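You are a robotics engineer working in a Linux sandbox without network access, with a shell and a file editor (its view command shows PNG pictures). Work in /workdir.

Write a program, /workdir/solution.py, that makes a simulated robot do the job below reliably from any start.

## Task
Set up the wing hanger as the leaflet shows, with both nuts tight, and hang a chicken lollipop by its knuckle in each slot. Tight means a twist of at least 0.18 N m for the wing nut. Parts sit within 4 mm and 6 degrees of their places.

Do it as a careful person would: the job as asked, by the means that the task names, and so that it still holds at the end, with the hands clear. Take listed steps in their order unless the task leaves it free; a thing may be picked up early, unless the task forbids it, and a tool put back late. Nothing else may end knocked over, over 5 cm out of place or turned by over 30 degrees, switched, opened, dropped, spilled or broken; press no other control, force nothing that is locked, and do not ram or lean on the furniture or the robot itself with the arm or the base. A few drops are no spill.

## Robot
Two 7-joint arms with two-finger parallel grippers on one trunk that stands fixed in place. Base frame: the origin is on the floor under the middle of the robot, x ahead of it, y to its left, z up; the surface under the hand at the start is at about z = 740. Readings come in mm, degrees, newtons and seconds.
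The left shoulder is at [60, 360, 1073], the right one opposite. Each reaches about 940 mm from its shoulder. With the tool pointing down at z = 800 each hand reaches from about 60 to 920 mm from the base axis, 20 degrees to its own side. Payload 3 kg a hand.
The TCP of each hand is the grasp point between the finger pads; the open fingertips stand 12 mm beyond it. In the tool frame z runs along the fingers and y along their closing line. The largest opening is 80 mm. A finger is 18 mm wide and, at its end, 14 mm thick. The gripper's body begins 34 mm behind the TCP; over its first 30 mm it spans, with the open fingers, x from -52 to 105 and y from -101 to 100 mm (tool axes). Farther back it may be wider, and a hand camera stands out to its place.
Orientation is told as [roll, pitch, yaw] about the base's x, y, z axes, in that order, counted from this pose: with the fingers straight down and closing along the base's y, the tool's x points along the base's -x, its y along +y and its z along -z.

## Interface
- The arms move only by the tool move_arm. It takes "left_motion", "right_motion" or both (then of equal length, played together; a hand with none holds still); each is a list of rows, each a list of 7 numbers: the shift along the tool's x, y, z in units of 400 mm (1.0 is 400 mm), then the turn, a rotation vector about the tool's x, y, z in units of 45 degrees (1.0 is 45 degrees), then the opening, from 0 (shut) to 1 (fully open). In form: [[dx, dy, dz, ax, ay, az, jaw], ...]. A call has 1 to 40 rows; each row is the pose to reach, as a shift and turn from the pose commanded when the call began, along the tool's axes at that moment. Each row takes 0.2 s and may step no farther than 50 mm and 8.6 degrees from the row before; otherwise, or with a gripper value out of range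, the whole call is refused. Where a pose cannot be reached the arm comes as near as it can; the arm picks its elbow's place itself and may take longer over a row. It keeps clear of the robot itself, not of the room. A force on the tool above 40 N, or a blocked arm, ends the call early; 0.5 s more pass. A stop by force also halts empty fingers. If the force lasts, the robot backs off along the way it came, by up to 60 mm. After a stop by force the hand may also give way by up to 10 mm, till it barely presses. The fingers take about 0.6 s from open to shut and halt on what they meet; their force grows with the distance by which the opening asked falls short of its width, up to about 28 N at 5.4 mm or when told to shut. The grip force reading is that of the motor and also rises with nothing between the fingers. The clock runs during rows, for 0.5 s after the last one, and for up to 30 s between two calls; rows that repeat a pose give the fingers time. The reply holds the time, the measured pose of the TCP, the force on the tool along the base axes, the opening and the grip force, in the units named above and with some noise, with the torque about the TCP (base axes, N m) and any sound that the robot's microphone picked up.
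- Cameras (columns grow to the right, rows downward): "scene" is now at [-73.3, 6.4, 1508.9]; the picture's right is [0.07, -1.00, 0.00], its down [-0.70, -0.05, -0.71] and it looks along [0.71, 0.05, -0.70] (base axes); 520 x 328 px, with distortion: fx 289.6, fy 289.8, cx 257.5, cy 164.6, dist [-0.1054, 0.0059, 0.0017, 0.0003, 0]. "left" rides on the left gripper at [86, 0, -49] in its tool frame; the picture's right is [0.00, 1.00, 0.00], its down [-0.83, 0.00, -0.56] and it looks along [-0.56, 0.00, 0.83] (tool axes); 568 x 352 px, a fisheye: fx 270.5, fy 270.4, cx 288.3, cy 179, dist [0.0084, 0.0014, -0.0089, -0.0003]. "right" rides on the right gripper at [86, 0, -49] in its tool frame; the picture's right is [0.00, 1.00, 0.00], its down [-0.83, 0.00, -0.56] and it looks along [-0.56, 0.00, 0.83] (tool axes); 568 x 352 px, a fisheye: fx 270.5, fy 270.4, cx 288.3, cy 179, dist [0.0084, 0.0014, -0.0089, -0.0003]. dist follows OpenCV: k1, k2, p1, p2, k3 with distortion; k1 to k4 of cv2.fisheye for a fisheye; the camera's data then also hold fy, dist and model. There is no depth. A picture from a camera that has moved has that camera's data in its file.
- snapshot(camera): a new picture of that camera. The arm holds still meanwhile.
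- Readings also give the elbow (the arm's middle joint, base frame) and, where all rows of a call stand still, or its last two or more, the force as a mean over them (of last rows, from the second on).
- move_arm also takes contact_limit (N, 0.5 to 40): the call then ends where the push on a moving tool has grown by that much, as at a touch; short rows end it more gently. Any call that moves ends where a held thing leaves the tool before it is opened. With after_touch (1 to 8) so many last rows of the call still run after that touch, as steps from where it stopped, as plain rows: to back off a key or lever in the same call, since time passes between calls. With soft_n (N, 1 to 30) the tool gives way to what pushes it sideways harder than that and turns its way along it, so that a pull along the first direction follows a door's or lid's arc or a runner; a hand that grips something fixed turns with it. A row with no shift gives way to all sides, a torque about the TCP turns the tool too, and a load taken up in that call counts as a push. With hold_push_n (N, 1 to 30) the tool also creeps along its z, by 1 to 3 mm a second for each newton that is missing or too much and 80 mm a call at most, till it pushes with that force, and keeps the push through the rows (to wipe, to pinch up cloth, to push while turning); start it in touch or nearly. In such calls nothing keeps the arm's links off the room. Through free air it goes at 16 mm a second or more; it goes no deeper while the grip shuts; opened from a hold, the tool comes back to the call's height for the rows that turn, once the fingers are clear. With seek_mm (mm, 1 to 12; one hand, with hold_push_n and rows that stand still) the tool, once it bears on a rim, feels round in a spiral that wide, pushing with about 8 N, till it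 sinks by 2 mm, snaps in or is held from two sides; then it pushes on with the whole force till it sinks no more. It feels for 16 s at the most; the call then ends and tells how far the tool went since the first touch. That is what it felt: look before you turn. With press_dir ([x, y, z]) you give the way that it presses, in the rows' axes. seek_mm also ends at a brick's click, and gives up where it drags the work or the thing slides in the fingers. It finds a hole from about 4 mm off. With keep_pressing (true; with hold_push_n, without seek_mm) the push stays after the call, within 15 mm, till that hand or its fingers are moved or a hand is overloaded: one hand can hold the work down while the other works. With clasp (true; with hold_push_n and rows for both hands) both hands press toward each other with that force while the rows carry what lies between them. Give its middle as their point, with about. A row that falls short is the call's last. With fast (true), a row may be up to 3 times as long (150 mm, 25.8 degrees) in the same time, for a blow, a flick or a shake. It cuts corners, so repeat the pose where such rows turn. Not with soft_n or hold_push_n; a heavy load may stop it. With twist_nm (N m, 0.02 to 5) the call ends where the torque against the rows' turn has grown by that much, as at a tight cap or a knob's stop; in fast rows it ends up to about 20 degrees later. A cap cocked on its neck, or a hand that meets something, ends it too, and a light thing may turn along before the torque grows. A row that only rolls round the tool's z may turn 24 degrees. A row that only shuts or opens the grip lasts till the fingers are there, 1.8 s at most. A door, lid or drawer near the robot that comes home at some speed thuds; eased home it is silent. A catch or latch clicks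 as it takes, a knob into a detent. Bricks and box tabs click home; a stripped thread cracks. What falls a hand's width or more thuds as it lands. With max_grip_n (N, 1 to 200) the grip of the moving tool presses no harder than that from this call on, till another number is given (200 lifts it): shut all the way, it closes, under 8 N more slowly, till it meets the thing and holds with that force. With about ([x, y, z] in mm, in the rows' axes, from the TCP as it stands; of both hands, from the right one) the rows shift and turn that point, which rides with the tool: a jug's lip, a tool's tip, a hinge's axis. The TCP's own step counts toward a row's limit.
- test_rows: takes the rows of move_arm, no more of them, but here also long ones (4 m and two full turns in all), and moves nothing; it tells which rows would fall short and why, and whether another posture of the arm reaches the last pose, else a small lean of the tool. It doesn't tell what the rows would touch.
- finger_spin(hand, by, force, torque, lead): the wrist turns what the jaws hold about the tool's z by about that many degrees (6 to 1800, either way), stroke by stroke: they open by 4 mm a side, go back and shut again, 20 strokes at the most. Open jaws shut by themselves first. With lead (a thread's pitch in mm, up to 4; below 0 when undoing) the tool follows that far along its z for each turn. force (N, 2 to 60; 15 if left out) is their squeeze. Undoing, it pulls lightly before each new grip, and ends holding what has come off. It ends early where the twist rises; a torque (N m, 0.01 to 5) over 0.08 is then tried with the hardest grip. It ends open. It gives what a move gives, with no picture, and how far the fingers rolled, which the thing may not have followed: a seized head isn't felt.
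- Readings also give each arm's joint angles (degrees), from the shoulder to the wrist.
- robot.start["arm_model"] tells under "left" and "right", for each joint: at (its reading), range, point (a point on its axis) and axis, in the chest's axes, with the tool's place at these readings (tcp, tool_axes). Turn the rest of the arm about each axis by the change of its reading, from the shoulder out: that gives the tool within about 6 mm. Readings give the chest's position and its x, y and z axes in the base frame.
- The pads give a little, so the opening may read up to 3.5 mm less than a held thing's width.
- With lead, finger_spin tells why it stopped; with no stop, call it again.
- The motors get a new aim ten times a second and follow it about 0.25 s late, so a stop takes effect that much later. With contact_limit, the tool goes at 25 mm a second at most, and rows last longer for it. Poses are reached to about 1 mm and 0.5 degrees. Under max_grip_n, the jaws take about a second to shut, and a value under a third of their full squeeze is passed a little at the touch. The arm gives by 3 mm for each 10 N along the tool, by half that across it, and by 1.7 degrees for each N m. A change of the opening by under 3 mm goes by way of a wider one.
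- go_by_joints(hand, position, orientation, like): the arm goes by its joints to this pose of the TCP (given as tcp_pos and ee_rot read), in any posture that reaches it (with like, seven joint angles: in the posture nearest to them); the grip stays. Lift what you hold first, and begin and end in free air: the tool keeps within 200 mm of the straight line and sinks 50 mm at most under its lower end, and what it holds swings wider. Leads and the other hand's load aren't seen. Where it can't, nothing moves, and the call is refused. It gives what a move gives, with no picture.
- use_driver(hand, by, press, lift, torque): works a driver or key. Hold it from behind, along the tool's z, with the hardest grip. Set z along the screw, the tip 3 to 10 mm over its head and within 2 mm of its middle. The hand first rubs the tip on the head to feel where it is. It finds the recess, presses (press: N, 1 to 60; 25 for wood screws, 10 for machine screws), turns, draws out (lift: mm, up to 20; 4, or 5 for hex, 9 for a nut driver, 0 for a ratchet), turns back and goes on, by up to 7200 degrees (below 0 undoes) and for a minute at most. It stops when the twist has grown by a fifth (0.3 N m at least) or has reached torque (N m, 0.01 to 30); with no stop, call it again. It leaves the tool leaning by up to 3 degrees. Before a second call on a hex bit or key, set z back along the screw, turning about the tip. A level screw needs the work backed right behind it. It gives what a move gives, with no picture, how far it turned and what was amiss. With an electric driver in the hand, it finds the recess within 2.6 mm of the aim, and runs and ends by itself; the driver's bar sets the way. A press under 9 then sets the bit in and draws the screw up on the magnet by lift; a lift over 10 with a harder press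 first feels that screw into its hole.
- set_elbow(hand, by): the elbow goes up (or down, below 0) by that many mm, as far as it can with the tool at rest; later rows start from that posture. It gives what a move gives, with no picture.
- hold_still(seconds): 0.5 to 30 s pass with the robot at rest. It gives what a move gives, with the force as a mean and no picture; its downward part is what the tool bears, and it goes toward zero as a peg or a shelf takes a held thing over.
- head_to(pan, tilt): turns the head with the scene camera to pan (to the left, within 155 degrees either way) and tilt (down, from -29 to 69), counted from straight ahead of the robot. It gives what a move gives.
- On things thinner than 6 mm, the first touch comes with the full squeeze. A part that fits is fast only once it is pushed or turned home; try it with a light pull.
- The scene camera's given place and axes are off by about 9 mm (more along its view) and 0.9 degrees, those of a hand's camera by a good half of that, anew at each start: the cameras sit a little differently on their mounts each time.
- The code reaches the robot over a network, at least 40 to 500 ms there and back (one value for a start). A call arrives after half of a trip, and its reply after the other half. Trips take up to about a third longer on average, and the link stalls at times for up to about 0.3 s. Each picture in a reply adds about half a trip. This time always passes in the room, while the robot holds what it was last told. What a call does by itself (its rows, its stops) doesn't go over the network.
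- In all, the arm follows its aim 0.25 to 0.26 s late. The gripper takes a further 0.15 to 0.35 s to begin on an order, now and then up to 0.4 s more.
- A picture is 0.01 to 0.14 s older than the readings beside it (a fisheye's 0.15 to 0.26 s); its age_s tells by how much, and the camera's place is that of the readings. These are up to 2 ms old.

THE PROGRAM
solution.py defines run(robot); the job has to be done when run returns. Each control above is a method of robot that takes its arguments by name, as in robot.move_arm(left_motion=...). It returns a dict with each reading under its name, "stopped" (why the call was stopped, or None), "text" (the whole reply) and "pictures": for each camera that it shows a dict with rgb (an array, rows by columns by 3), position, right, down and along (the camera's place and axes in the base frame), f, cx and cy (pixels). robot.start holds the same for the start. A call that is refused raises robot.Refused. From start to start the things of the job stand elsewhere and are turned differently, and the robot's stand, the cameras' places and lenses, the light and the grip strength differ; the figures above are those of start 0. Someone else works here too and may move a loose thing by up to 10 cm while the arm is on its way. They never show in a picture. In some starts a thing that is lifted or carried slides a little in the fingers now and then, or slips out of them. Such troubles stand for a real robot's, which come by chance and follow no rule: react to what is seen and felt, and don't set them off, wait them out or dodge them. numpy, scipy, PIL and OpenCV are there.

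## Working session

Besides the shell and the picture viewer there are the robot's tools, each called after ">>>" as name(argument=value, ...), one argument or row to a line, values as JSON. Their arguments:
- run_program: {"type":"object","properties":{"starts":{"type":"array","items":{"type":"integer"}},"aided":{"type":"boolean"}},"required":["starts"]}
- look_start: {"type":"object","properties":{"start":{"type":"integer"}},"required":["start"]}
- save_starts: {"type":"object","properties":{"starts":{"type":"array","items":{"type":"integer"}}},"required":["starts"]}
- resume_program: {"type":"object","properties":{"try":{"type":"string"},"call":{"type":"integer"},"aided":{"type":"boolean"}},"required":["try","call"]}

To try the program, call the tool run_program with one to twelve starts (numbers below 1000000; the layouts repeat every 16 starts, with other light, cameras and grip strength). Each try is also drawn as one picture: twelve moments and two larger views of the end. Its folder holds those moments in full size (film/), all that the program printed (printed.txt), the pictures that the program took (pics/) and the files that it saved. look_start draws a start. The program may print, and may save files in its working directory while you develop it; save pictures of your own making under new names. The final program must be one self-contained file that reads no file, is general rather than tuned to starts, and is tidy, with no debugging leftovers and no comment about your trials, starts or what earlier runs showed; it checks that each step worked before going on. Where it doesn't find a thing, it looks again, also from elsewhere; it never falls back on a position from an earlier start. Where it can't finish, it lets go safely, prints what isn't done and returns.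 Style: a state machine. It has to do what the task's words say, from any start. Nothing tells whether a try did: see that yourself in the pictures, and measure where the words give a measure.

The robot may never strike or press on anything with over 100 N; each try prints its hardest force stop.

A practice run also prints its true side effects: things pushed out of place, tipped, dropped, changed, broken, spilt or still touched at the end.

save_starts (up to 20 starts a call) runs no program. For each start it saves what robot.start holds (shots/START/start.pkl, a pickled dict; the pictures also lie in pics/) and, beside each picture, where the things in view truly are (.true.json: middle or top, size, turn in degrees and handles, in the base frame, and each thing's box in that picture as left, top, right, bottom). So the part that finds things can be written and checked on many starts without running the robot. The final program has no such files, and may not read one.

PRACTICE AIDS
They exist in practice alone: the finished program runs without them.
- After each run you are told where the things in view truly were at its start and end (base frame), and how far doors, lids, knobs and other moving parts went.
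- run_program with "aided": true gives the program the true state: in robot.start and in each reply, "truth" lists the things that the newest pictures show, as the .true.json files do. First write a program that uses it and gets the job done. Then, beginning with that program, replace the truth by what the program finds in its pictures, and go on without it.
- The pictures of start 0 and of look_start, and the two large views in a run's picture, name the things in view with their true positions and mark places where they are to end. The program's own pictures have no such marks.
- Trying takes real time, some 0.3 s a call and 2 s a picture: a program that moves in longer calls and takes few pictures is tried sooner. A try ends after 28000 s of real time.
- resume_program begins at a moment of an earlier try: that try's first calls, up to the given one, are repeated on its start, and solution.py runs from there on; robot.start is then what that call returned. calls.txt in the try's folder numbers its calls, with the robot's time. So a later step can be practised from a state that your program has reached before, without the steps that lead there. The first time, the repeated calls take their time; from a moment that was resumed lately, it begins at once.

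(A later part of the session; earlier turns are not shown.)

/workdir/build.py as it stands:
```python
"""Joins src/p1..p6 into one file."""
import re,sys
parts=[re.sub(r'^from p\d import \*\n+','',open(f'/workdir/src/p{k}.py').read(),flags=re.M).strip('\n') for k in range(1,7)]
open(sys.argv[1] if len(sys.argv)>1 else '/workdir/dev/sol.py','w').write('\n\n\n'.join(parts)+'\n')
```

```bash
cd /workdir && wc -l src/*.py dev/main.py build.py && cat src/p1.py src/p2.py
```

```text
  104 src/p1.py
  268 src/p2.py
  284 src/p3.py
  135 src/p4.py
  250 src/p5.py
  433 src/p6.py
   54 dev/main.py
    4 build.py
 1532 total
"""Sets up the wing hanger and hangs a chicken lollipop in each of its slots.

The work is a state machine (class Job). Things are found by fitting the edges of simple models to the pictures
of the hand cameras, which are first calibrated on the drip pan. Lengths are in mm and angles in degrees.
The pose of a thing is a 4 x 4 matrix. The pose of a hand is [x, y, z, yaw, pitch, roll]; its yaw is not wrapped,
so that it also tells how far the wrist is wound.
"""
from dataclasses import dataclass
from enum import Enum, auto
from itertools import product

import cv2
import numpy as np
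from scipy.interpolate import CubicSpline
from scipy.spatial.distance import cdist
from scipy.spatial.transform import Rotation

cv2.setNumThreads(1)


# ---------------------------------------------------------------------------------------------------- geometry

Z = np.array([0.0, 0.0, 1.0])
DOWN = np.diag([-1.0, 1.0, -1.0, 1.0])
norm, inverse = np.linalg.norm, np.linalg.inv


def unit(vector):
    return vector / (norm(vector, axis=-1, keepdims=True) + 1e-9)


def wrap(angle, period=360.0):
    return (angle + period / 2) % period - period / 2


def heading(yaw):
    return np.array([np.cos(np.radians(yaw)), np.sin(np.radians(yaw)), 0.0])


def bearing(vector):
    return np.degrees(np.arctan2(vector[1], vector[0]))


def apart(a, b):
    """The level distance between two points."""
    return norm(a[:2] - b[:2])


def grid(span, step):
    """Level shifts on a square grid of the given half width."""
    line = np.arange(-(span // step), span // step + 1) * step
    return np.stack(np.meshgrid(line, line, [0.0], indexing="ij"), -1).reshape(-1, 3)


def rigid(point=(0, 0, 0), yaw=0.0, pitch=0.0, roll=0.0):
    frame = np.eye(4)
    frame[:3, :3] = Rotation.from_euler("ZYX", [yaw, pitch, roll], degrees=True).as_matrix()
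    frame[:3, 3] = point
    return frame


def nudge(change):
    """The rigid motion of a shift and a rotation vector."""
    frame = np.eye(4)
    frame[:3, :3] = cv2.Rodrigues(np.radians(change[3:6]))[0]
    frame[:3, 3] = change[:3]
    return frame


def mapped(frame, points):
    return np.asarray(points) @ frame[:3, :3].T + frame[:3, 3]


def yaw_of(frame):
    return bearing(frame[:3, 0])


def tilt_of(frame):
    return np.degrees(np.arccos(np.clip(frame[2, 2], -1, 1)))


def at(point, yaw=0.0, pitch=0.0, roll=0.0):
    return np.array([*point, yaw, pitch, roll], float)


def moved(pose, shift):
    return pose + at(shift)


def up(pose, rise):
    return moved(pose, rise * Z)


def level(pose, z):
    return up(pose, z - pose[2])


def tool_frame(pose):
    return rigid(pose[:3], *pose[3:]) @ DOWN


def tool_pose(frame, near_yaw):
    yaw, pitch, roll = Rotation.from_matrix((frame @ DOWN)[:3, :3]).as_euler("ZYX", degrees=True)
    return at(frame[:3, 3], near_yaw + wrap(yaw - near_yaw), pitch, roll)
from p1 import *


# ---------------------------------------------------------------------------------------------------- pictures

GAMMA = 2.2
FAINT_EDGE = 0.15


def sample(image, pixels):
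    flat = np.ascontiguousarray(pixels, np.float32).reshape(-1, 2)
    padded = np.concatenate([flat, np.zeros((-len(flat) % 1024, 2), np.float32)]).reshape(-1, 1024, 2)
    found = cv2.remap(image, padded, None, cv2.INTER_LINEAR, borderMode=cv2.BORDER_REPLICATE)
    return found.reshape(-1, *image.shape[2:])[:len(flat)].reshape(*pixels.shape[:-1], *image.shape[2:])


def tone_of(rgb):
    """Brightness, redness and yellowness, scaled so that their noise is alike."""
    rgb = rgb.astype(np.float32)
    light = np.sqrt(cv2.GaussianBlur(rgb, (0, 0), 0.6).mean(2) + 4)
    log = np.log(cv2.GaussianBlur(rgb, (0, 0), 0.8) + 20)
    return np.dstack([light / 4, 2.5 * (log[..., 0] - log[..., 1]), 2.0 * (log[..., 1] - log[..., 2])])


class View:
    """One picture with its camera and, for a hand camera, the hand whose fingers hide a part of it."""

    def __init__(self, picture, mount=np.zeros(6), hand_pose=None, gap=0.0):
        self.rgb = np.asarray(picture["rgb"], np.uint8)
        self.size = np.array(self.rgb.shape[1::-1])
        self.focal = np.array([picture["f"], picture["fy"]])
        self.middle = np.array([picture["cx"], picture["cy"]])
        self.dist = np.array(picture["dist"], float)
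        self.fisheye = picture["model"] == "fisheye"
        self.tool = None if hand_pose is None else tool_frame(hand_pose)
        self.gap = gap
        left, _, right = np.linalg.svd(np.array([picture["right"], picture["down"], picture["along"]], float).T)
        self.told = rigid(picture["position"])
        self.told[:3, :3] = left @ right
        self.remount(mount)
        self.tone = tone_of(self.rgb)
        self.linear = (self.rgb.astype(np.float32) / 255) ** GAMMA
        self.flows = {}

    def remount(self, mount):
        """Corrects the camera's told place by how it really sits on its mount."""
        frame = self.told @ nudge(mount)
        self.eye, self.axes = frame[:3, 3], frame[:3, :3]

    def project(self, points):
        q, k = (points - self.eye) @ self.axes, self.dist
        if self.fisheye:
            r = np.hypot(q[..., 0], q[..., 1]) + 1e-9
            angle = np.minimum(np.arctan2(r, q[..., 2]), 1.4)
            s = angle * angle
            image = q[..., :2] * (angle * (1 + s * (k[0] + s * (k[1] + s * (k[2] + s * k[3])))) / r)[..., None]
        else:
            x, y = np.moveaxis(q[..., :2] / np.maximum(q[..., 2:], 1.0), -1, 0)
            s = np.minimum(x * x + y * y, 2.0)
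            gain = 1 + s * (k[0] + s * (k[1] + s * k[4]))
            image = np.stack([x * gain + 2 * k[2] * x * y + k[3] * (s + 2 * x * x),
                              y * gain + k[2] * (s + 2 * y * y) + 2 * k[3] * x * y], -1)
        return image * self.focal + self.middle

    def shows(self, points):
        """Which of the points lie in the picture and not behind a finger."""
        pixels = self.project(points)
        shown = ((pixels > 3) & (pixels < self.size - 4)).all(-1)
        if self.fisheye:
            shown &= norm(pixels - self.middle, axis=-1) < self.focal[0] - 3
        if self.tool is not None:
            eye, local = mapped(inverse(self.tool), self.eye), mapped(inverse(self.tool), points)
            for x in (10.0, 0.0, -10.0):
                part = (x - eye[0]) / np.minimum(local[..., 0] - eye[0], -1e-6)
                y = np.abs(eye[1] + part * (local[..., 1] - eye[1])) - self.gap / 2
                z = eye[2] + part * (local[..., 2] - eye[2])
                shown &= ~((part < 1) & (z < 13.5) & (y > -1) & (y < 15.5 + 1.1 * np.maximum(0, -z)))
        return shown

    def flow(self, blur):
        """The way that edges run at each pixel, as a doubled angle whose length is near 1 on a clear edge."""
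        if blur not in self.flows:
            dx = cv2.Sobel(self.tone, cv2.CV_32F, 1, 0, scale=0.25)
            dy = cv2.Sobel(self.tone, cv2.CV_32F, 0, 1, scale=0.25)
            xx, yy, xy = (dx * dx).sum(2), (dy * dy).sum(2), (dx * dy).sum(2)
            flow = np.dstack([xx - yy, 2 * xy]) / (xx + yy + FAINT_EDGE ** 2)[..., None]
            self.flows[blur] = cv2.GaussianBlur(flow, (0, 0), blur) if blur else flow
        return self.flows[blur]

    def trace(self, pixels, normals, signs, reach):
        """How far along each normal the nearest edge lies, and how clear it is."""
        def profile(image, offsets):
            line = pixels[:, None] + offsets[..., None] * normals[:, None]
            return sum(sample(image, line + side * (normals[:, None, ::-1] * [1, -1])) for side in (-1, 0, 1)) / 3

        steps = np.arange(-reach - 1.5, reach + 1.6, 0.5)
        tone = profile(self.tone, steps)
        change = tone[:, 4:] - tone[:, :-4]
        strength = np.where(signs[:, None] == 0, norm(change, axis=2), signs[:, None] * change[..., 0])
        steps, inner = steps[3:-3], strength[:, 1:-1]
        peaks = np.maximum(inner, 0) * ((inner >= strength[:, :-2]) & (inner > strength[:, 2:]))
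        best = (peaks * np.exp(-(steps / reach) ** 2)).argmax(1)
        clear = peaks[np.arange(len(best)), best] ** 2

        fine = np.arange(-2.5, 2.6, 0.5)
        light = profile(self.linear, steps[best, None] + fine)
        change = light[:, 2:] - light[:, :-2]
        rise = np.maximum(0, (change * change[:, 3:6].sum(1, keepdims=True)).sum(2))
        rise = np.maximum(0, rise - 0.4 * rise.max(1, keepdims=True)) + 1e-10
        return steps[best] + rise @ fine[1:-1] / rise.sum(1), clear / (clear + FAINT_EDGE ** 2)


# ---------------------------------------------------------------------------------------------------- edge models
# A shape is a list of parts. A part tells the points of its contour as seen from an eye, their tangents, and
# their signs: +1 where the picture gets brighter outward, -1 where it gets darker, 0 where that is not known.

class Edges:
    """Points on straight edges, each given with the normals of the two faces that meet there."""

    def __init__(self, rows):
        self.points, self.tangents, self.one, self.other, self.signs, self.creases = map(np.array, zip(*rows))

    def seen(self, eye):
        rays = unit(eye - self.points)
        one, other = (rays * self.one).sum(1) > 0.03, (rays * self.other).sum(1) > 0.03
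        keep = (one != other) | (one & other & self.creases)
        return self.points[keep], (self.tangents * np.where(one, 1, -1)[:, None])[keep], self.signs[keep]


class Cone:
    def __init__(self, r0, z0, r1, z1, count):
        part = np.tile((np.arange(count) + 0.5) / count, 2)
        self.r, self.z, self.slope = r0 + (r1 - r0) * part, z0 + (z1 - z0) * part, (r0 - r1) / (z1 - z0)
        self.side = np.repeat([1, -1], count)

    def seen(self, eye):
        cosine = (self.r - self.slope * (eye[2] - self.z)) / (norm(eye[:2]) + 1e-9)
        angle = np.arctan2(eye[1], eye[0]) + self.side * np.arccos(np.clip(cosine, -1, 1))
        outward = np.stack([np.cos(angle), np.sin(angle), 0 * angle], 1)
        points = outward * self.r[:, None] + self.z[:, None] * Z
        keep = np.abs(cosine) < 0.95
        return points[keep], unit(np.cross(eye - points, outward + self.slope * Z))[keep], np.zeros(keep.sum())


class Bulb:
    """A convex body of revolution, given by radii at heights."""

    def __init__(self, heights, radii, count):
        self.z = np.linspace(heights[0], heights[-1], 60)
        self.r = CubicSpline(heights, radii)(self.z)
        self.angle = np.arange(count) * 2 * np.pi / count

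    def seen(self, eye):
        ray = eye - self.z.mean() * Z
        across = unit(np.cross(ray, [0.3, 0.1, 1.0]))
        outward = np.outer(np.cos(self.angle), across) + np.outer(np.sin(self.angle), np.cross(unit(ray), across))
        normals = outward + unit(ray) * self.r.max() / norm(ray)
        i = (np.outer(norm(normals[:, :2], axis=1), self.r) + np.outer(normals[:, 2], self.z)).argmax(1)
        points = unit(normals * [1, 1, 0]) * self.r[i, None] + self.z[i, None] * Z
        return points, np.cross(unit(ray), outward), np.zeros(len(points))


class Placed:
    """A whole shape as a part of a larger one."""

    def __init__(self, shape, pose):
        self.shape, self.pose = shape, pose

    def seen(self, eye):
        eye = mapped(inverse(self.pose), eye)
        points, tangents, signs = map(np.concatenate, zip(*(part.seen(eye) for part in self.shape)))
        return mapped(self.pose, points), tangents @ self.pose[:3, :3].T, signs


def edge(a, b, one, other, step, sign, crease):
    count = max(1, round(norm(b - a) / step))
    return [(a + (b - a) * (i + 0.5) / count, unit(b - a), one, other, sign, crease) for i in range(count)]


def face(corners, z, step, sign=0):
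    """The edges of a top face whose corners run anticlockwise."""
    points = [np.array([x, y, z], float) for x, y in corners]
    return [row for a, b in zip(points, points[1:] + points[:1]) for row in edge(a, b, Z, Z, step, sign, True)]


def prism(corners, low, high, step, sign=0, crease=False):
    """The edges of an upright prism; with crease also those between two faces that are both in view."""
    points = [np.array([x, y, 0], float) for x, y in corners]
    sides = list(zip(points, points[1:] + points[:1]))
    walls = [unit(np.cross(b - a, Z)) for a, b in sides]
    rows = []
    for i, (a, b) in enumerate(sides):
        rows += edge(a + high * Z, b + high * Z, Z, walls[i], step, sign, crease)
        rows += edge(a + high * Z, a + low * Z, walls[i], walls[i - 1], step, sign, crease)
        rows += edge(a + low * Z, b + low * Z, walls[i], -Z, step, sign, crease)
    return rows


def rectangle(dx, dy, y=0.0):
    return [(-dx / 2, y - dy / 2), (dx / 2, y - dy / 2), (dx / 2, y + dy / 2), (-dx / 2, y + dy / 2)]


def circle(radius, count, y=0.0):
    return [(radius * np.cos(a), y + radius * np.sin(a)) for a in np.arange(count) * 2 * np.pi / count]


# ---------------------------------------------------------------------------------------------------- fitting

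def contour(shape, view, pose):
    """The points of the shape's contour that the view shows, with their pixels, normals and signs."""
    points, tangents, signs = Placed(shape, pose).seen(view.eye)
    keep = view.shows(points)
    points, pixels = points[keep], view.project(points[keep])
    along = unit(view.project(points + 0.2 * tangents[keep]) - pixels)
    return points, pixels, along[:, ::-1] * [-1, 1], signs[keep]


def likeness(shape, views, pose, shifts=np.zeros((1, 3)), blur=0):
    """How well the edges in the views follow the shape (1 at best), for the pose moved by each of the shifts."""
    total, count = np.zeros(len(shifts)), 10
    for view in views:
        points, _, normals, _ = contour(shape, view, pose)
        if len(points):
            wanted = np.stack([normals[:, 0] ** 2 - normals[:, 1] ** 2, 2 * normals[:, 0] * normals[:, 1]], 1)
            found = sample(view.flow(blur), view.project(points + shifts[:, None]))
            total += found.reshape(len(shifts), -1) @ wanted.ravel()
            count += len(points)
    return total / count


def fit(shape, views, pose, spread, reaches=(5, 4, 3, 2, 2, 1.5), pivot=None):
    """Moves the pose till the shape's edges lie on those of the views; gives the pose and the change made.

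    spread tells how far each of three shifts and three turns about the pivot is likely to be off. Six more
    numbers do the same for the mount of the camera, which is then fitted too.
    """
    pivot = rigid(pose[:3, 3]) if pivot is None else pivot
    change, free = np.zeros(len(spread)), np.flatnonzero(spread)
    prior = np.diag(1 / np.array(spread, float)[free] ** 2)

    def motion(change):
        if len(change) > 6:
            for view in views:
                view.remount(change[6:])
        return pivot @ nudge(change) @ inverse(pivot)

    def misses(change, marks):
        move = motion(change)
        return np.concatenate([((view.project(mapped(move, points)) - targets) * normals).sum(1)
                               for view, points, targets, normals in marks])

    for reach in reaches:
        move, marks, clarity = motion(change), [], []
        for view in views:
            points, pixels, normals, signs = contour(shape, view, move @ pose)
            if len(points):
                offsets, clear = view.trace(pixels, normals, signs, reach)
                marks.append((view, mapped(inverse(move), points), pixels + offsets[:, None] * normals, normals))
                clarity += list(clear)
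        if not marks:
            break
        miss, step = misses(change, marks), np.zeros(len(free))
        slopes = np.array([misses(change + 0.01 * np.eye(len(change))[i], marks) - miss for i in free]) / 0.01
        for scale in np.maximum(reach / np.array([1, 2, 3, 3, 4]), 0.5):
            weighted = slopes * clarity / (1 + ((miss + step @ slopes) / scale) ** 2) ** 2
            step = -np.linalg.solve(weighted @ slopes.T + prior, weighted @ miss + prior @ change[free])
        change[free] += step
    return motion(change) @ pose, change
```

```bash
cd /workdir && cat src/p3.py
```

```text
from p2 import *


# ---------------------------------------------------------------------------------------------------- the things

POST_Y, SLOT_YS = 125.0, (69.0, 23.0, -23.0, -69.0)
BOARD_THICKNESS = 10.0
UPRIGHT = 25.0


def pan_shape():
    sockets = [row for y, (size, sign) in product((POST_Y, -POST_Y), ((22.5, -1), (15.3, 1)))
               for row in face(rectangle(size, size, y), 32.2, 3.8, sign)]
    return [Edges(prism(rectangle(130, 300), 1.5, 18, 7, sign=1) + sockets)]


def post_parts():
    shaft = [row for row in prism(rectangle(13.7, 13.7), 0, 100, 5, crease=True) if row[0][2] < 100]
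    top = face(rectangle(13.7, 13.7), 100, 2.7) + face(circle(3, 8), 117, 9)
    return [[Edges(shaft)], [Edges(top), Cone(3, 102, 3, 116, 7)]]


def rail_shape():
    cuts = [-93.0] + [y + side * 5.4 for y in SLOT_YS[::-1] for side in (-1, 1)] + [93.0]
    half = [(21.8, -140)]
    for a, b in zip(cuts[::2], cuts[1::2]):
        half += [(21.8, a), (39.4, a), (44, a + 4.6), (44, b - 4.6), (39.4, b), (21.8, b)]
    half += [(21.8, 140)]
    holes = face(circle(4.3, 8, POST_Y), 4, 9) + face(circle(4.3, 8, -POST_Y), 4, 9)
    return [Placed([Edges(face(half + [(-x, -y) for x, y in half], 4, 6) + holes)], rigid(yaw=90))]


def nut_shape():
    outline = [(7.6, 3), (10.1, 4), (16.3, 10.4), (16.3, 17.3), (14.3, 20.3), (10.3, 20.3), (8, 17.9), (6.5, 10.5)]
    wing = [Edges([row for row in prism(outline, -1.8, 1.8, 2.2, crease=True) if row[0][0] > 7.3 or row[0][1] > 10.5])]
    foot = [row for row in prism(circle(8, 20), 0, 1, 9, crease=True) if row[0][2] == 0]
    top = [row for row in prism(circle(6.9, 18), 9, 11, 9, crease=True) if row[0][2] == 11 and abs(row[0][1]) > 1.5]
    return [Edges(foot + top + face(circle(3.3, 9), 11, 9)), Cone(8, 0, 6.9, 11, 4),
            Placed(wing, rigid(roll=90)), Placed(wing, rigid(yaw=180, roll=90))]


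PAN_SHAPE = pan_shape()
MEAT = Bulb((0, 3, 9, 15, 22, 30, 37, 41), (11.5, 14.9, 17.3, 17.7, 16.8, 13.6, 8.7, 5), 28)
KNUCKLE = Bulb((66.5, 69.5, 75, 80.5, 84), (4.2, 7.5, 9, 7.8, 3.8), 20)
LEAFLET_SHEET = rigid(pitch=-62) @ rigid((150, 0, 0))
LEAFLET_SHAPE = [Placed([Edges(face(rectangle(300, 420), 0, 14, -1))], LEAFLET_SHEET)]


def balls_along(a, b, radius):
    """Overlapping balls (x, y, z, radius) from one point to another."""
    return np.linspace((*a, radius), (*b, radius), 2 + int(norm(np.subtract(b, a)) / (1.2 * radius)))


def balls_at(pose, balls):
    return np.c_[mapped(pose, balls[:, :3]), balls[:, 3]]


PAN_BALLS = np.vstack([balls_along((-60, y, 11), (60, y, 11), 8) for y in (-146, 146)]
                      + [balls_along((x, -146, 11), (x, 146, 11), 8) for x in (-61, 61)]
                      + [balls_along((0, y, 10), (0, y, 20), 16) for y in (-POST_Y, POST_Y)])
LEAFLET_BALLS = balls_at(LEAFLET_SHEET, np.vstack([balls_along((x, -195, -12), (x, 195, -12), 24)
                                                   for x in range(-140, 141, 28)]))


def lying(tilt, height, middle, spin=0.0):
    """A pose of rest with the thing's axis tilted toward x and its middle over the origin."""
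    return rigid((-middle * np.sin(np.radians(tilt)), 0, height), 0, tilt) @ rigid(yaw=spin)


def colour_step(views, rich, pale, weights, share=50):
    """By how much the given share of the rich points at least is more strongly coloured than the pale ones."""
    steps = []
    for view in views:
        a, b = (sample(view.tone, view.project(points))[view.shows(points)] @ weights for points in (rich, pale))
        if len(a) and len(b):
            steps.append(np.percentile(a, 100 - share) - np.median(b))
    return np.mean(steps) if steps else 0.0


def post_marks(views, pose):
    """The edges of a lying post end where it does, unlike those of a board or a dish."""
    if tilt_of(pose) < UPRIGHT:
        return 0.0
    return -0.2 - likeness(POST.shape, views, pose, np.outer([-90, 90], pose[:3, 2]), 1).max()


def nut_marks(views, pose):
    """A nut is greyer than what it lies on."""
    around = mapped(pose, 9 * Z) + [(x, y, -8) for x, y in circle(27, 16)]
    metal = mapped(pose, [(0, 0, 3), (0, 0, 7), (11, 0, 9), (-11, 0, 9), (12.5, 0, 15), (-12.5, 0, 15)])
    return 0.2 * np.clip(colour_step(views, around, metal, [0, 1, 1], 75), -1, 0.6)


def lollipop_marks(views, pose):
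    """A lollipop has red meat and a pale knuckle, where a drumette is of one colour."""
    meat = mapped(pose, [(x, y, 14) for x, y in circle(8, 8)])
    knuckle = mapped(pose, [(x, y, 76) for x, y in circle(4, 6)])
    return 0.3 * min(colour_step(views, meat, knuckle, [-0.7, 1, 1]), 2.0)


@dataclass(eq=False)
class Grip:
    height: float            # of the grasp point over the thing's foot
    width: float             # between the shut jaws
    opening: float           # of the jaws before and after


@dataclass(eq=False)
class Kind:
    """What is known of a kind of thing. Its z runs up from its foot; the jaws close on it along its y."""
    name: str
    parts: list              # of its shape, each of which has to show
    balls: np.ndarray        # the room that it takes
    rests: list              # the ways it can rest on a level surface, each with the yaws worth trying
    middle: float            # the height of the point that stands out in a picture
    grip: Grip               # when it stands
    side_grip: Grip          # when it lies
    period: float            # the turn after which it is the same again; 0 if it is round
    least_score: float       # that counts as seeing it
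    marks: object = None     # what adds to its score besides its edges

    @property
    def shape(self):
        return sum(self.parts, [])


POST = Kind("post", post_parts(), balls_along((0, 0, 9), (0, 0, 110), 9),
            [(rigid(), range(0, 90, 15)), (lying(90, 7, 55), range(0, 360, 8))],
            middle=55, grip=Grip(88, 14, 36), side_grip=Grip(86, 14, 40),
            period=90, least_score=0.21, marks=post_marks)
RAIL = Kind("rail", [rail_shape()],
            np.vstack([balls_along((-x, y, z), (x, y, z), 10)
                       for x, y, z in ((85, -36, 4), (132, -13, 4), (132, 13, 4), (85, 36, 4), (40, 0, 13))]),
            [(rigid(), range(0, 180, 5))],
            middle=4, grip=Grip(19.5, 10, 36), side_grip=None,
            period=180, least_score=0.4)
NUT = Kind("nut", [nut_shape()], balls_along((-8, 0, 10), (8, 0, 10), 10),
           [(rigid(), range(0, 180, 15))] + [(lying(tilt, height, 9, spin), range(0, 360, 15))
                                             for tilt, height, spin in ((96, 8, 77), (96, 8, 103), (117, 10.5, 90))],
           middle=9, grip=Grip(23.5, 3.5, 28), side_grip=Grip(14, 31, 48),
           period=180, least_score=0.31, marks=nut_marks)
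LOLLIPOP = Kind("lollipop", [[MEAT, Cone(4, 43, 4, 66, 8), KNUCKLE]],
                np.array([(0, 0, 18, 18), (0, 0, 42, 8), (0, 0, 58, 6), (0, 0, 75, 9)]),
                [(rigid(), [0]), (lying(99, 20.9, 18), range(0, 360, 6))],
                middle=18, grip=Grip(79, 16.5, 34), side_grip=Grip(75, 17, 36),
                period=0, least_score=0.96, marks=lollipop_marks)
MEAT_GRIP = Grip(19, 34, 54)


@dataclass(eq=False)
class Thing:
    kind: Kind
    pose: np.ndarray
    score: float = 0.0

    @property
    def middle(self):
        return mapped(self.pose, self.kind.middle * Z)

    @property
    def upright(self):
        return tilt_of(self.pose) < UPRIGHT

    @property
    def balls(self):
        return balls_at(self.pose, self.kind.balls)

    @property
    def bottom(self):
        return (self.balls[:, 2] - self.balls[:, 3]).min()

    def seen_from(self, frame):
        return Thing(self.kind, inverse(frame) @ self.pose, self.score)

    def carried_by(self, frame):
        return Thing(self.kind, frame @ self.pose, self.score)


# ---------------------------------------------------------------------------------------------------- finding

def find_pan(view, centre, span):
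    """The pose of the dark oblong within span of the centre that best matches the pan, or None."""
    light = np.log(cv2.GaussianBlur(view.rgb, (0, 0), 1).mean(2, dtype=np.float32) + 8)
    places = grid(span, 10) + centre + 10 * Z
    inside = grid(40, 20) * [1, 3, 0]
    sides = [np.linspace(a, b, 7) for a, b in (((-85, -130, 0), (-85, 130, 0)), ((90, -130, 0), (90, 130, 0)),
                                               ((-50, 170, 0), (50, 170, 0)), ((-50, -170, 0), (50, -170, 0)))]
    best, pose = 0.3, None
    for yaw in range(-90, 90, 6):
        dark, *around = (sample(light, view.project(places[:, None] + mapped(rigid(yaw=yaw), points))).mean(1)
                         for points in (inside, *sides))
        contrast = (np.min(around, 0) + np.mean(around, 0)) / 2 - dark
        if contrast.max() > best:
            best, pose = contrast.max(), rigid(places[contrast.argmax()] - 10 * Z, yaw)
    return None if pose is None else fit(PAN_SHAPE, [view], pose, [15, 15, 0, 0, 0, 5])[0]


def find_leaflet(view, seen_pan, pan):
    """The pose of the leaflet, or None. The view is first turned till the pan that it shows is in its true place."""
    seen, true = (unit((pose[:3, 3] - view.eye) @ view.axes) for pose in (seen_pan, pan))
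    view.remount(np.r_[0, 0, 0, np.degrees(np.cross(seen, true))])
    poses = [pan @ rigid((170, 30, -BOARD_THICKNESS), yaw) for yaw in range(-30, 31, 3)]
    score, pose = sweep([LEAFLET_SHAPE], [view], poses, grid(150, 6), 1.5)[0]
    return pose if score > 0.15 else None


def sweep(parts, views, poses, shifts, blur):
    """Each of the poses at the shift that suits it best, with its likeness; the best come first."""
    found = []
    for pose in poses:
        scores = np.min([likeness(part, views, pose, shifts, blur) for part in parts], 0)
        found.append((scores.max(), rigid(shifts[scores.argmax()]) @ pose))
    return sorted(found, key=lambda guess: -guess[0])


def blobs(kind, views, centre, span):
    """Places around the centre where something of a nut's or a lollipop's size stands out in all views."""
    step, window, least = (1.5, 31, 0.15) if kind is NUT else (3.0, 41, 0.3)
    points = grid(span + 40, step) + centre + (kind.middle - 4) * Z
    points = points.reshape(round(np.sqrt(len(points))), -1, 3)
    maps = []
    for view in views:
        rgb = sample(view.rgb, view.project(points))
        odd = tone_of(rgb) - tone_of(cv2.medianBlur(rgb, window))
        salience = np.minimum(norm(odd, axis=2), 1.0) if kind is NUT else odd[..., 1]
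        maps.append(cv2.GaussianBlur(salience * view.shows(points), (0, 0), 3.5))
    salience = np.min(maps, 0)
    peaks = (salience == cv2.dilate(salience, np.ones((13, 13)))) & (salience > least)
    peaks &= np.abs(points - centre)[..., :2].max(2) <= span
    return points[peaks][np.argsort(-salience[peaks])]


def outlines(kind, views, centre, span):
    """Places around the centre where the edges in the views suggest a post or the rail."""
    points = []
    for rest, yaws in kind.rests:
        step, used = (3, views) if kind is POST and tilt_of(rest) < UPRIGHT else (5, views[:1])
        best = [sweep(kind.parts, used, [rigid(tile, yaw) @ rest for yaw in yaws], grid(30, step), step / 2)[0]
                for tile in grid(span + 29, 60) + centre]
        points += [thing.middle for thing in ranked(Thing(kind, pose, score) for score, pose in best)[:5]]
    return points


def ranked(things):
    return sorted(things, key=lambda thing: -thing.score)


def refine(thing, views, spread=4.0):
    """The thing, fitted to the views and scored."""
    kind = thing.kind
    lean = 6.0 if kind is RAIL or not thing.upright else 0.0
    pose, _ = fit(kind.shape, views, thing.pose, [spread] * 3 + [lean, lean, 8], pivot=rigid(thing.middle))
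    score = min(likeness(part, views, pose)[0] for part in kind.parts)
    return Thing(kind, pose, score + (kind.marks(views, pose) if kind.marks else 0))


def recognise(kind, views, point, board):
    """The ways in which a thing of this kind may rest near the point, on the board or on the table."""
    step, guesses = 2.0 if kind is NUT else 3.0, []
    for (rest, yaws), height in product(kind.rests, (board + 1, board - BOARD_THICKNESS)):
        poses = [rigid((*point[:2], height), yaw) @ rest for yaw in yaws]
        score, pose = sweep(kind.parts, views, poses, grid(4 * step, step), step / 2)[0]
        guesses.append(Thing(kind, pose, score))
    return [refine(guess, views) for guess in ranked(guesses)[:4]]


def detect(kind, views, centre, span, taken):
    """The things of this kind within span of a centre on the board's level, but not inside the taken balls."""
    def free(point):
        return (norm(taken[:, :3] - point, axis=1) > taken[:, 3] + 3).all()

    points = list(filter(free, (blobs if kind in (NUT, LOLLIPOP) else outlines)(kind, views, centre, span)))
    things = []
    for thing in ranked(thing for point in points[:10] for thing in recognise(kind, views, point, centre[2])):
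        resting = -BOARD_THICKNESS - 10 < thing.bottom - centre[2] < 12 and free(thing.middle)
        if thing.score > kind.least_score and resting and not any(overlap(thing, other) for other in things):
            things.append(thing)
    return things


def overlap(one, other):
    """Whether two things take much the same room, and so are one."""
    a, b = one.balls, other.balls
    return bool((cdist(a[:, :3], b[:, :3]) < 0.65 * (a[:, 3:] + b[:, 3])).any())
```

```bash
cd /workdir && cat src/p4.py dev/main.py build.py
```

```text
from p3 import *


# ---------------------------------------------------------------------------------------------------- the arms

OPEN = 80.0
WRIST_BACK, WRIST_ASIDE, ARM_LENGTH = 207.0, 88.0, 715.0
HALF_TURN = 179.0


class Setback(Exception):
    """A step did not go as planned."""


class Hand:
    """One arm with its gripper and camera. aim is the commanded pose, load the thing that it holds."""

    def __init__(self, robot, side):
        self.robot, self.side, self.reply = robot, side, robot.start
        self.sign = 1 if side == "left" else -1
        first_joint = np.array(robot.start["arm_model"][side]["point"][0])
        self.shoulder = robot.start["chest position"] + first_joint @ np.array(robot.start["chest axes"])
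        self.rest_pose = at(self.shoulder + [280, 20 * self.sign, -43])
        self.aim = self.rest_pose
        self.aim, self.jaw = self.pose, OPEN
        self.mount = np.zeros(6)
        self.load = None

    def reading(self, name):
        return np.array(self.reply[f"{self.side}_{name}"])

    @property
    def pose(self):
        turn = rigid(self.reading("tcp_pos"), *self.reading("ee_rot")[::-1])
        return tool_pose(turn @ DOWN, self.aim[3])

    @property
    def gap(self):
        return float(self.reading("finger_gap"))

    def slack(self, pose):
        """By how much the arm could stretch beyond the pose."""
        along = tool_frame(pose)[:3, 2]
        arm = pose[:3] - WRIST_BACK * along - self.shoulder
        return ARM_LENGTH - np.hypot(arm @ along, norm(np.cross(arm, along)) - WRIST_ASIDE)

    def easy_yaw(self, point):
        """The yaw at which the wrist is in the middle of its range."""
        return bearing(point[:3] - self.shoulder) - 45 * self.sign

    def winding(self, pose):
        """About how far the wrist is from the middle of its range."""
        return pose[3] - self.easy_yaw(pose) - self.sign * max(0, pose[4])

    def reaches(self, pose):
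        return self.slack(pose) > 6 and abs(self.winding(pose)) < 145

    def drawn_in(self, pose):
        """The pose, moved toward the shoulder till it is well within reach."""
        while self.slack(pose) < 20 and apart(pose, self.shoulder) > 100:
            pose = moved(pose, 5 * heading(bearing(self.shoulder - pose[:3])))
        return pose

    def rows(self, poses, jaw):
        base = inverse(tool_frame(self.aim))
        steps = [base @ tool_frame(pose) for pose in poses]
        return [[*step[:3, 3] / 400, *Rotation.from_matrix(step[:3, :3]).as_rotvec(degrees=True) / 45, jaw / OPEN]
                for step in steps]

    def send(self, poses, jaw, **options):
        """Plays the poses; False if the hand stopped on the way or fell short."""
        while poses:
            within = np.abs(np.array(poses[:40])[:, 3] - self.aim[3]) < HALF_TURN + 0.5
            count = len(within) if within.all() else within.argmin()
            self.reply = self.robot.move_arm(**{f"{self.side}_motion": self.rows(poses[:count], jaw)}, **options)
            self.aim, self.jaw, poses = poses[count - 1], jaw, poses[count:]
            short = "out of reach" in self.reply["text"] and norm((self.pose - self.aim)[:3]) > 5
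            if self.reply["stopped"] or short:
                self.aim = self.pose
                return False
        return True

    def path(self, stops, pace=40.0, turn=8.0):
        poses, last = [], self.aim
        for stop in stops:
            count = int(np.ceil(max(1, norm((stop - last)[:3]) / pace, norm((stop - last)[3:]) / turn)))
            poses += list(np.linspace(last, stop, count + 1)[1:])
            last = stop
        return poses

    def try_move(self, *stops, jaw=None, pace=40.0, turn=8.0, rest=0, **options):
        poses = self.path(stops, pace, turn)
        poses += [poses[-1] if poses else self.aim] * rest
        return self.send(poses, self.jaw if jaw is None else jaw, **options)

    def move(self, *stops, **options):
        if not self.try_move(*stops, **options):
            raise Setback(f"the {self.side} arm stopped: {self.reply['stopped'] or 'out of reach'}")

    def touch(self, shift, force, pace):
        """Shifts the hand till it meets something; True if it did."""
        met = not self.try_move(moved(self.aim, shift), pace=pace, contact_limit=force)
        if met and self.load and self.gap < 1.5:
            raise Setback(f"the {self.load.kind.name} slipped out")
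        return met

    def seek(self, force):
        """Feels round for the hole that the load bears on the rim of, and pushes it in."""
        self.send([self.aim] * 2, self.jaw, hold_push_n=force, seek_mm=4, press_dir=list(-tool_frame(self.aim)[2, :3]))
        self.aim = self.pose

    def roll(self, angle, sink=0.0, rest=0, **options):
        """Turns the hand about its own axis, clockwise as seen from above."""
        parts = np.linspace(0, 1, 1 + int(np.ceil(abs(angle) / 23)))[1:]
        poses = [tool_pose(tool_frame(self.aim) @ rigid(part * sink * Z, part * angle), self.aim[3] - part * angle)
                 for part in parts]
        return self.send(poses + poses[-1:] * rest, self.jaw, **options)

    def grip(self, jaw):
        self.send([self.aim] * 2, jaw)

    def holds(self, grip):
        return abs(self.gap - grip.width) < max(2.0, 0.25 * grip.width)

    def settle(self, pose, load):
        """Goes to the pose and takes out the error with which the arm brings the load there."""
        for _ in range(4):
            self.move(self.aim + pose - self.pose, pace=15, rest=1)
            miss = (load.carried_by(tool_frame(pose)).balls - load.carried_by(tool_frame(self.pose)).balls)[:, :3]
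            if (np.abs(miss) < [0.35, 0.35, 1.0]).all():
                break

    def look(self):
        picture = self.robot.snapshot(camera=self.side)["pictures"][self.side]
        return View(picture, self.mount, self.pose, self.gap)
"""Dev-only: runs the job with logging against the truth (the job itself never reads it)."""
import sys,time; sys.path[:0]=['/workdir/dev']
import sol; from sol import *
from rec import Rec
NM={'post':('hanger post',58.5),'rail':('slotted rail',11),'nut':('wing nut',10),'lollipop':('chicken lollipop',42)}
def f1(x): return '['+' '.join('%.1f'%v for v in np.ravel(x))+']'
class Logged(Job):
    def __init__(s,robot):
        super().__init__(robot); robot.job=s; s.all={}
        for st in State:
            if st is not State.DONE: setattr(s,st.name.lower(),s.wrap(st.name.lower()))
    def wrap(s,n):
        f=getattr(s,n)
        def g():
            s.robot.tag=n+' '+s.place.name
            if n not in('choose',): print('%.0fs [%d] %s'%(s.robot.last['time'],s.robot.calls,n.upper()),s.place.name if n in('examine','search') else '',s.desc() if n=='pick' else '')
            s.before(n); r=f(); s.after(n); return r
        return g
    def before(s,n): pass
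    def desc(s):
        p=s.plan; return '%s %s %s > %s cost %.0f'%(p.hand.side,'' if not p.result else 'relay' if p.thing.upright else 'stand' if p.result.upright else 'lay',f1(p.pick),f1(p.put),p.cost)
    def true(s,kind,pose,T=None):
        nm,h=NM[kind.name]; c=mapped(pose,h*Z); T=[t for t in (s.robot.truth if T is None else T) if t['name']==nm]
        if not T: return None,None
        t=min(T,key=lambda t:norm(c-t['centre'])); return t,c-t['centre']
    def err(s,th):
        t,e=s.true(th.kind,th.pose)
        if t is None: return ''
        return 'err %s'%f1(e)+(' dyaw %.1f'%wrap(yaw_of(th.pose)-t['yaw'],th.kind.period) if th.kind.period and th.upright else '')+(' tilt %d/%d'%(tilt_of(th.pose),t['tilt']) if t['tilt']>1 or tilt_of(th.pose)>2 else '')
    def after(s,n):
        r=s.room
        if n=='calibrate': print('  pan',f1(r.pan[:3,3]),'%.2f'%yaw_of(r.pan),[f1(h.mount) for h in s.hands],'leaflet',len(r.fixtures))
        if n=='survey':
            for k in FIRST_LOOKS: print('  ',k.name,[(int(t.middle[0]-r.pan[0,3]),int(t.middle[1]-r.pan[1,3]),round(float(t.score),2))+(() if t.upright else ('L%d'%bearing(t.pose[:3,2]),)) for t in r.things(k)])
        if n=='examine': print('   score %.2f'%s.examined.score,s.err(s.examined))
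        if n=='tighten': print('   twist %.2f'%s.twist)
    def follow_hanger(s,views):
        old=s.room.pan; super().follow_hanger(views); r=s.room; T=[t for t in s.robot.truth if t['name'] in('drip pan','slotted rail') and abs(t['centre'][0]-r.pan[0,3])<40]
        print('   hanger like %.2f moved'%likeness(r.landmarks(s.place.kind),views,r.pan)[0],f1(r.pan[:3,3]-old[:3,3]),'now',f1(r.pan[:3,3]),'%.2f'%yaw_of(r.pan),[(t['name'][-4:],t['centre'][:2],t['yaw']) for t in T])
    def grasp_seen(s,hand,view):
        m=super().grasp_seen(hand,view); L=hand.load; t,e=s.true(L.kind,view.tool@L.pose)
        c=mapped(L.pose,NM[L.kind.name][1]*Z)
        print('   in hand: seen',f1(mapped(m,c)-c),'ry %.1f'%Rotation.from_matrix(m[:3,:3]).as_rotvec(degrees=True)[1],'like %.2f'%likeness(L.kind.shape,[view],view.tool@m@L.pose)[0],'gap',hand.gap,'' if t is None else 'true %s tilt %d'%(f1(-e@view.tool[:3,:3]),t['tilt']))
        return m
def run(robot,cls=Logged):
    robot=Rec(robot); j=cls(robot)
    s0=sol.seated
    def seated(kind,views,seat):
        th=s0(kind,views,seat); sh=[KNUCKLE] if kind is LOLLIPOP else kind.shape; t,e=j.true(kind,seat)
        print('   seated',kind.name,'NO' if th is None else 'like %.2f miss %s'%(likeness(sh,views,th.pose)[0],f1(th.pose[:3,3]-seat[:3,3])),'' if t is None else 'true %s tilt %d'%(f1(-e),t['tilt'])); return th
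    sol.seated=seated
    try: j.run()
    finally: sol.seated=s0
    print('END %.0fs'%robot.last['time'],'calls',robot.calls,'pics',robot.n,'setbacks',j.setbacks); return j
"""Joins src/p1..p6 into one file."""
import re,sys
parts=[re.sub(r'^from p\d import \*\n+','',open(f'/workdir/src/p{k}.py').read(),flags=re.M).strip('\n') for k in range(1,7)]
open(sys.argv[1] if len(sys.argv)>1 else '/workdir/dev/sol.py','w').write('\n\n\n'.join(parts)+'\n')
```

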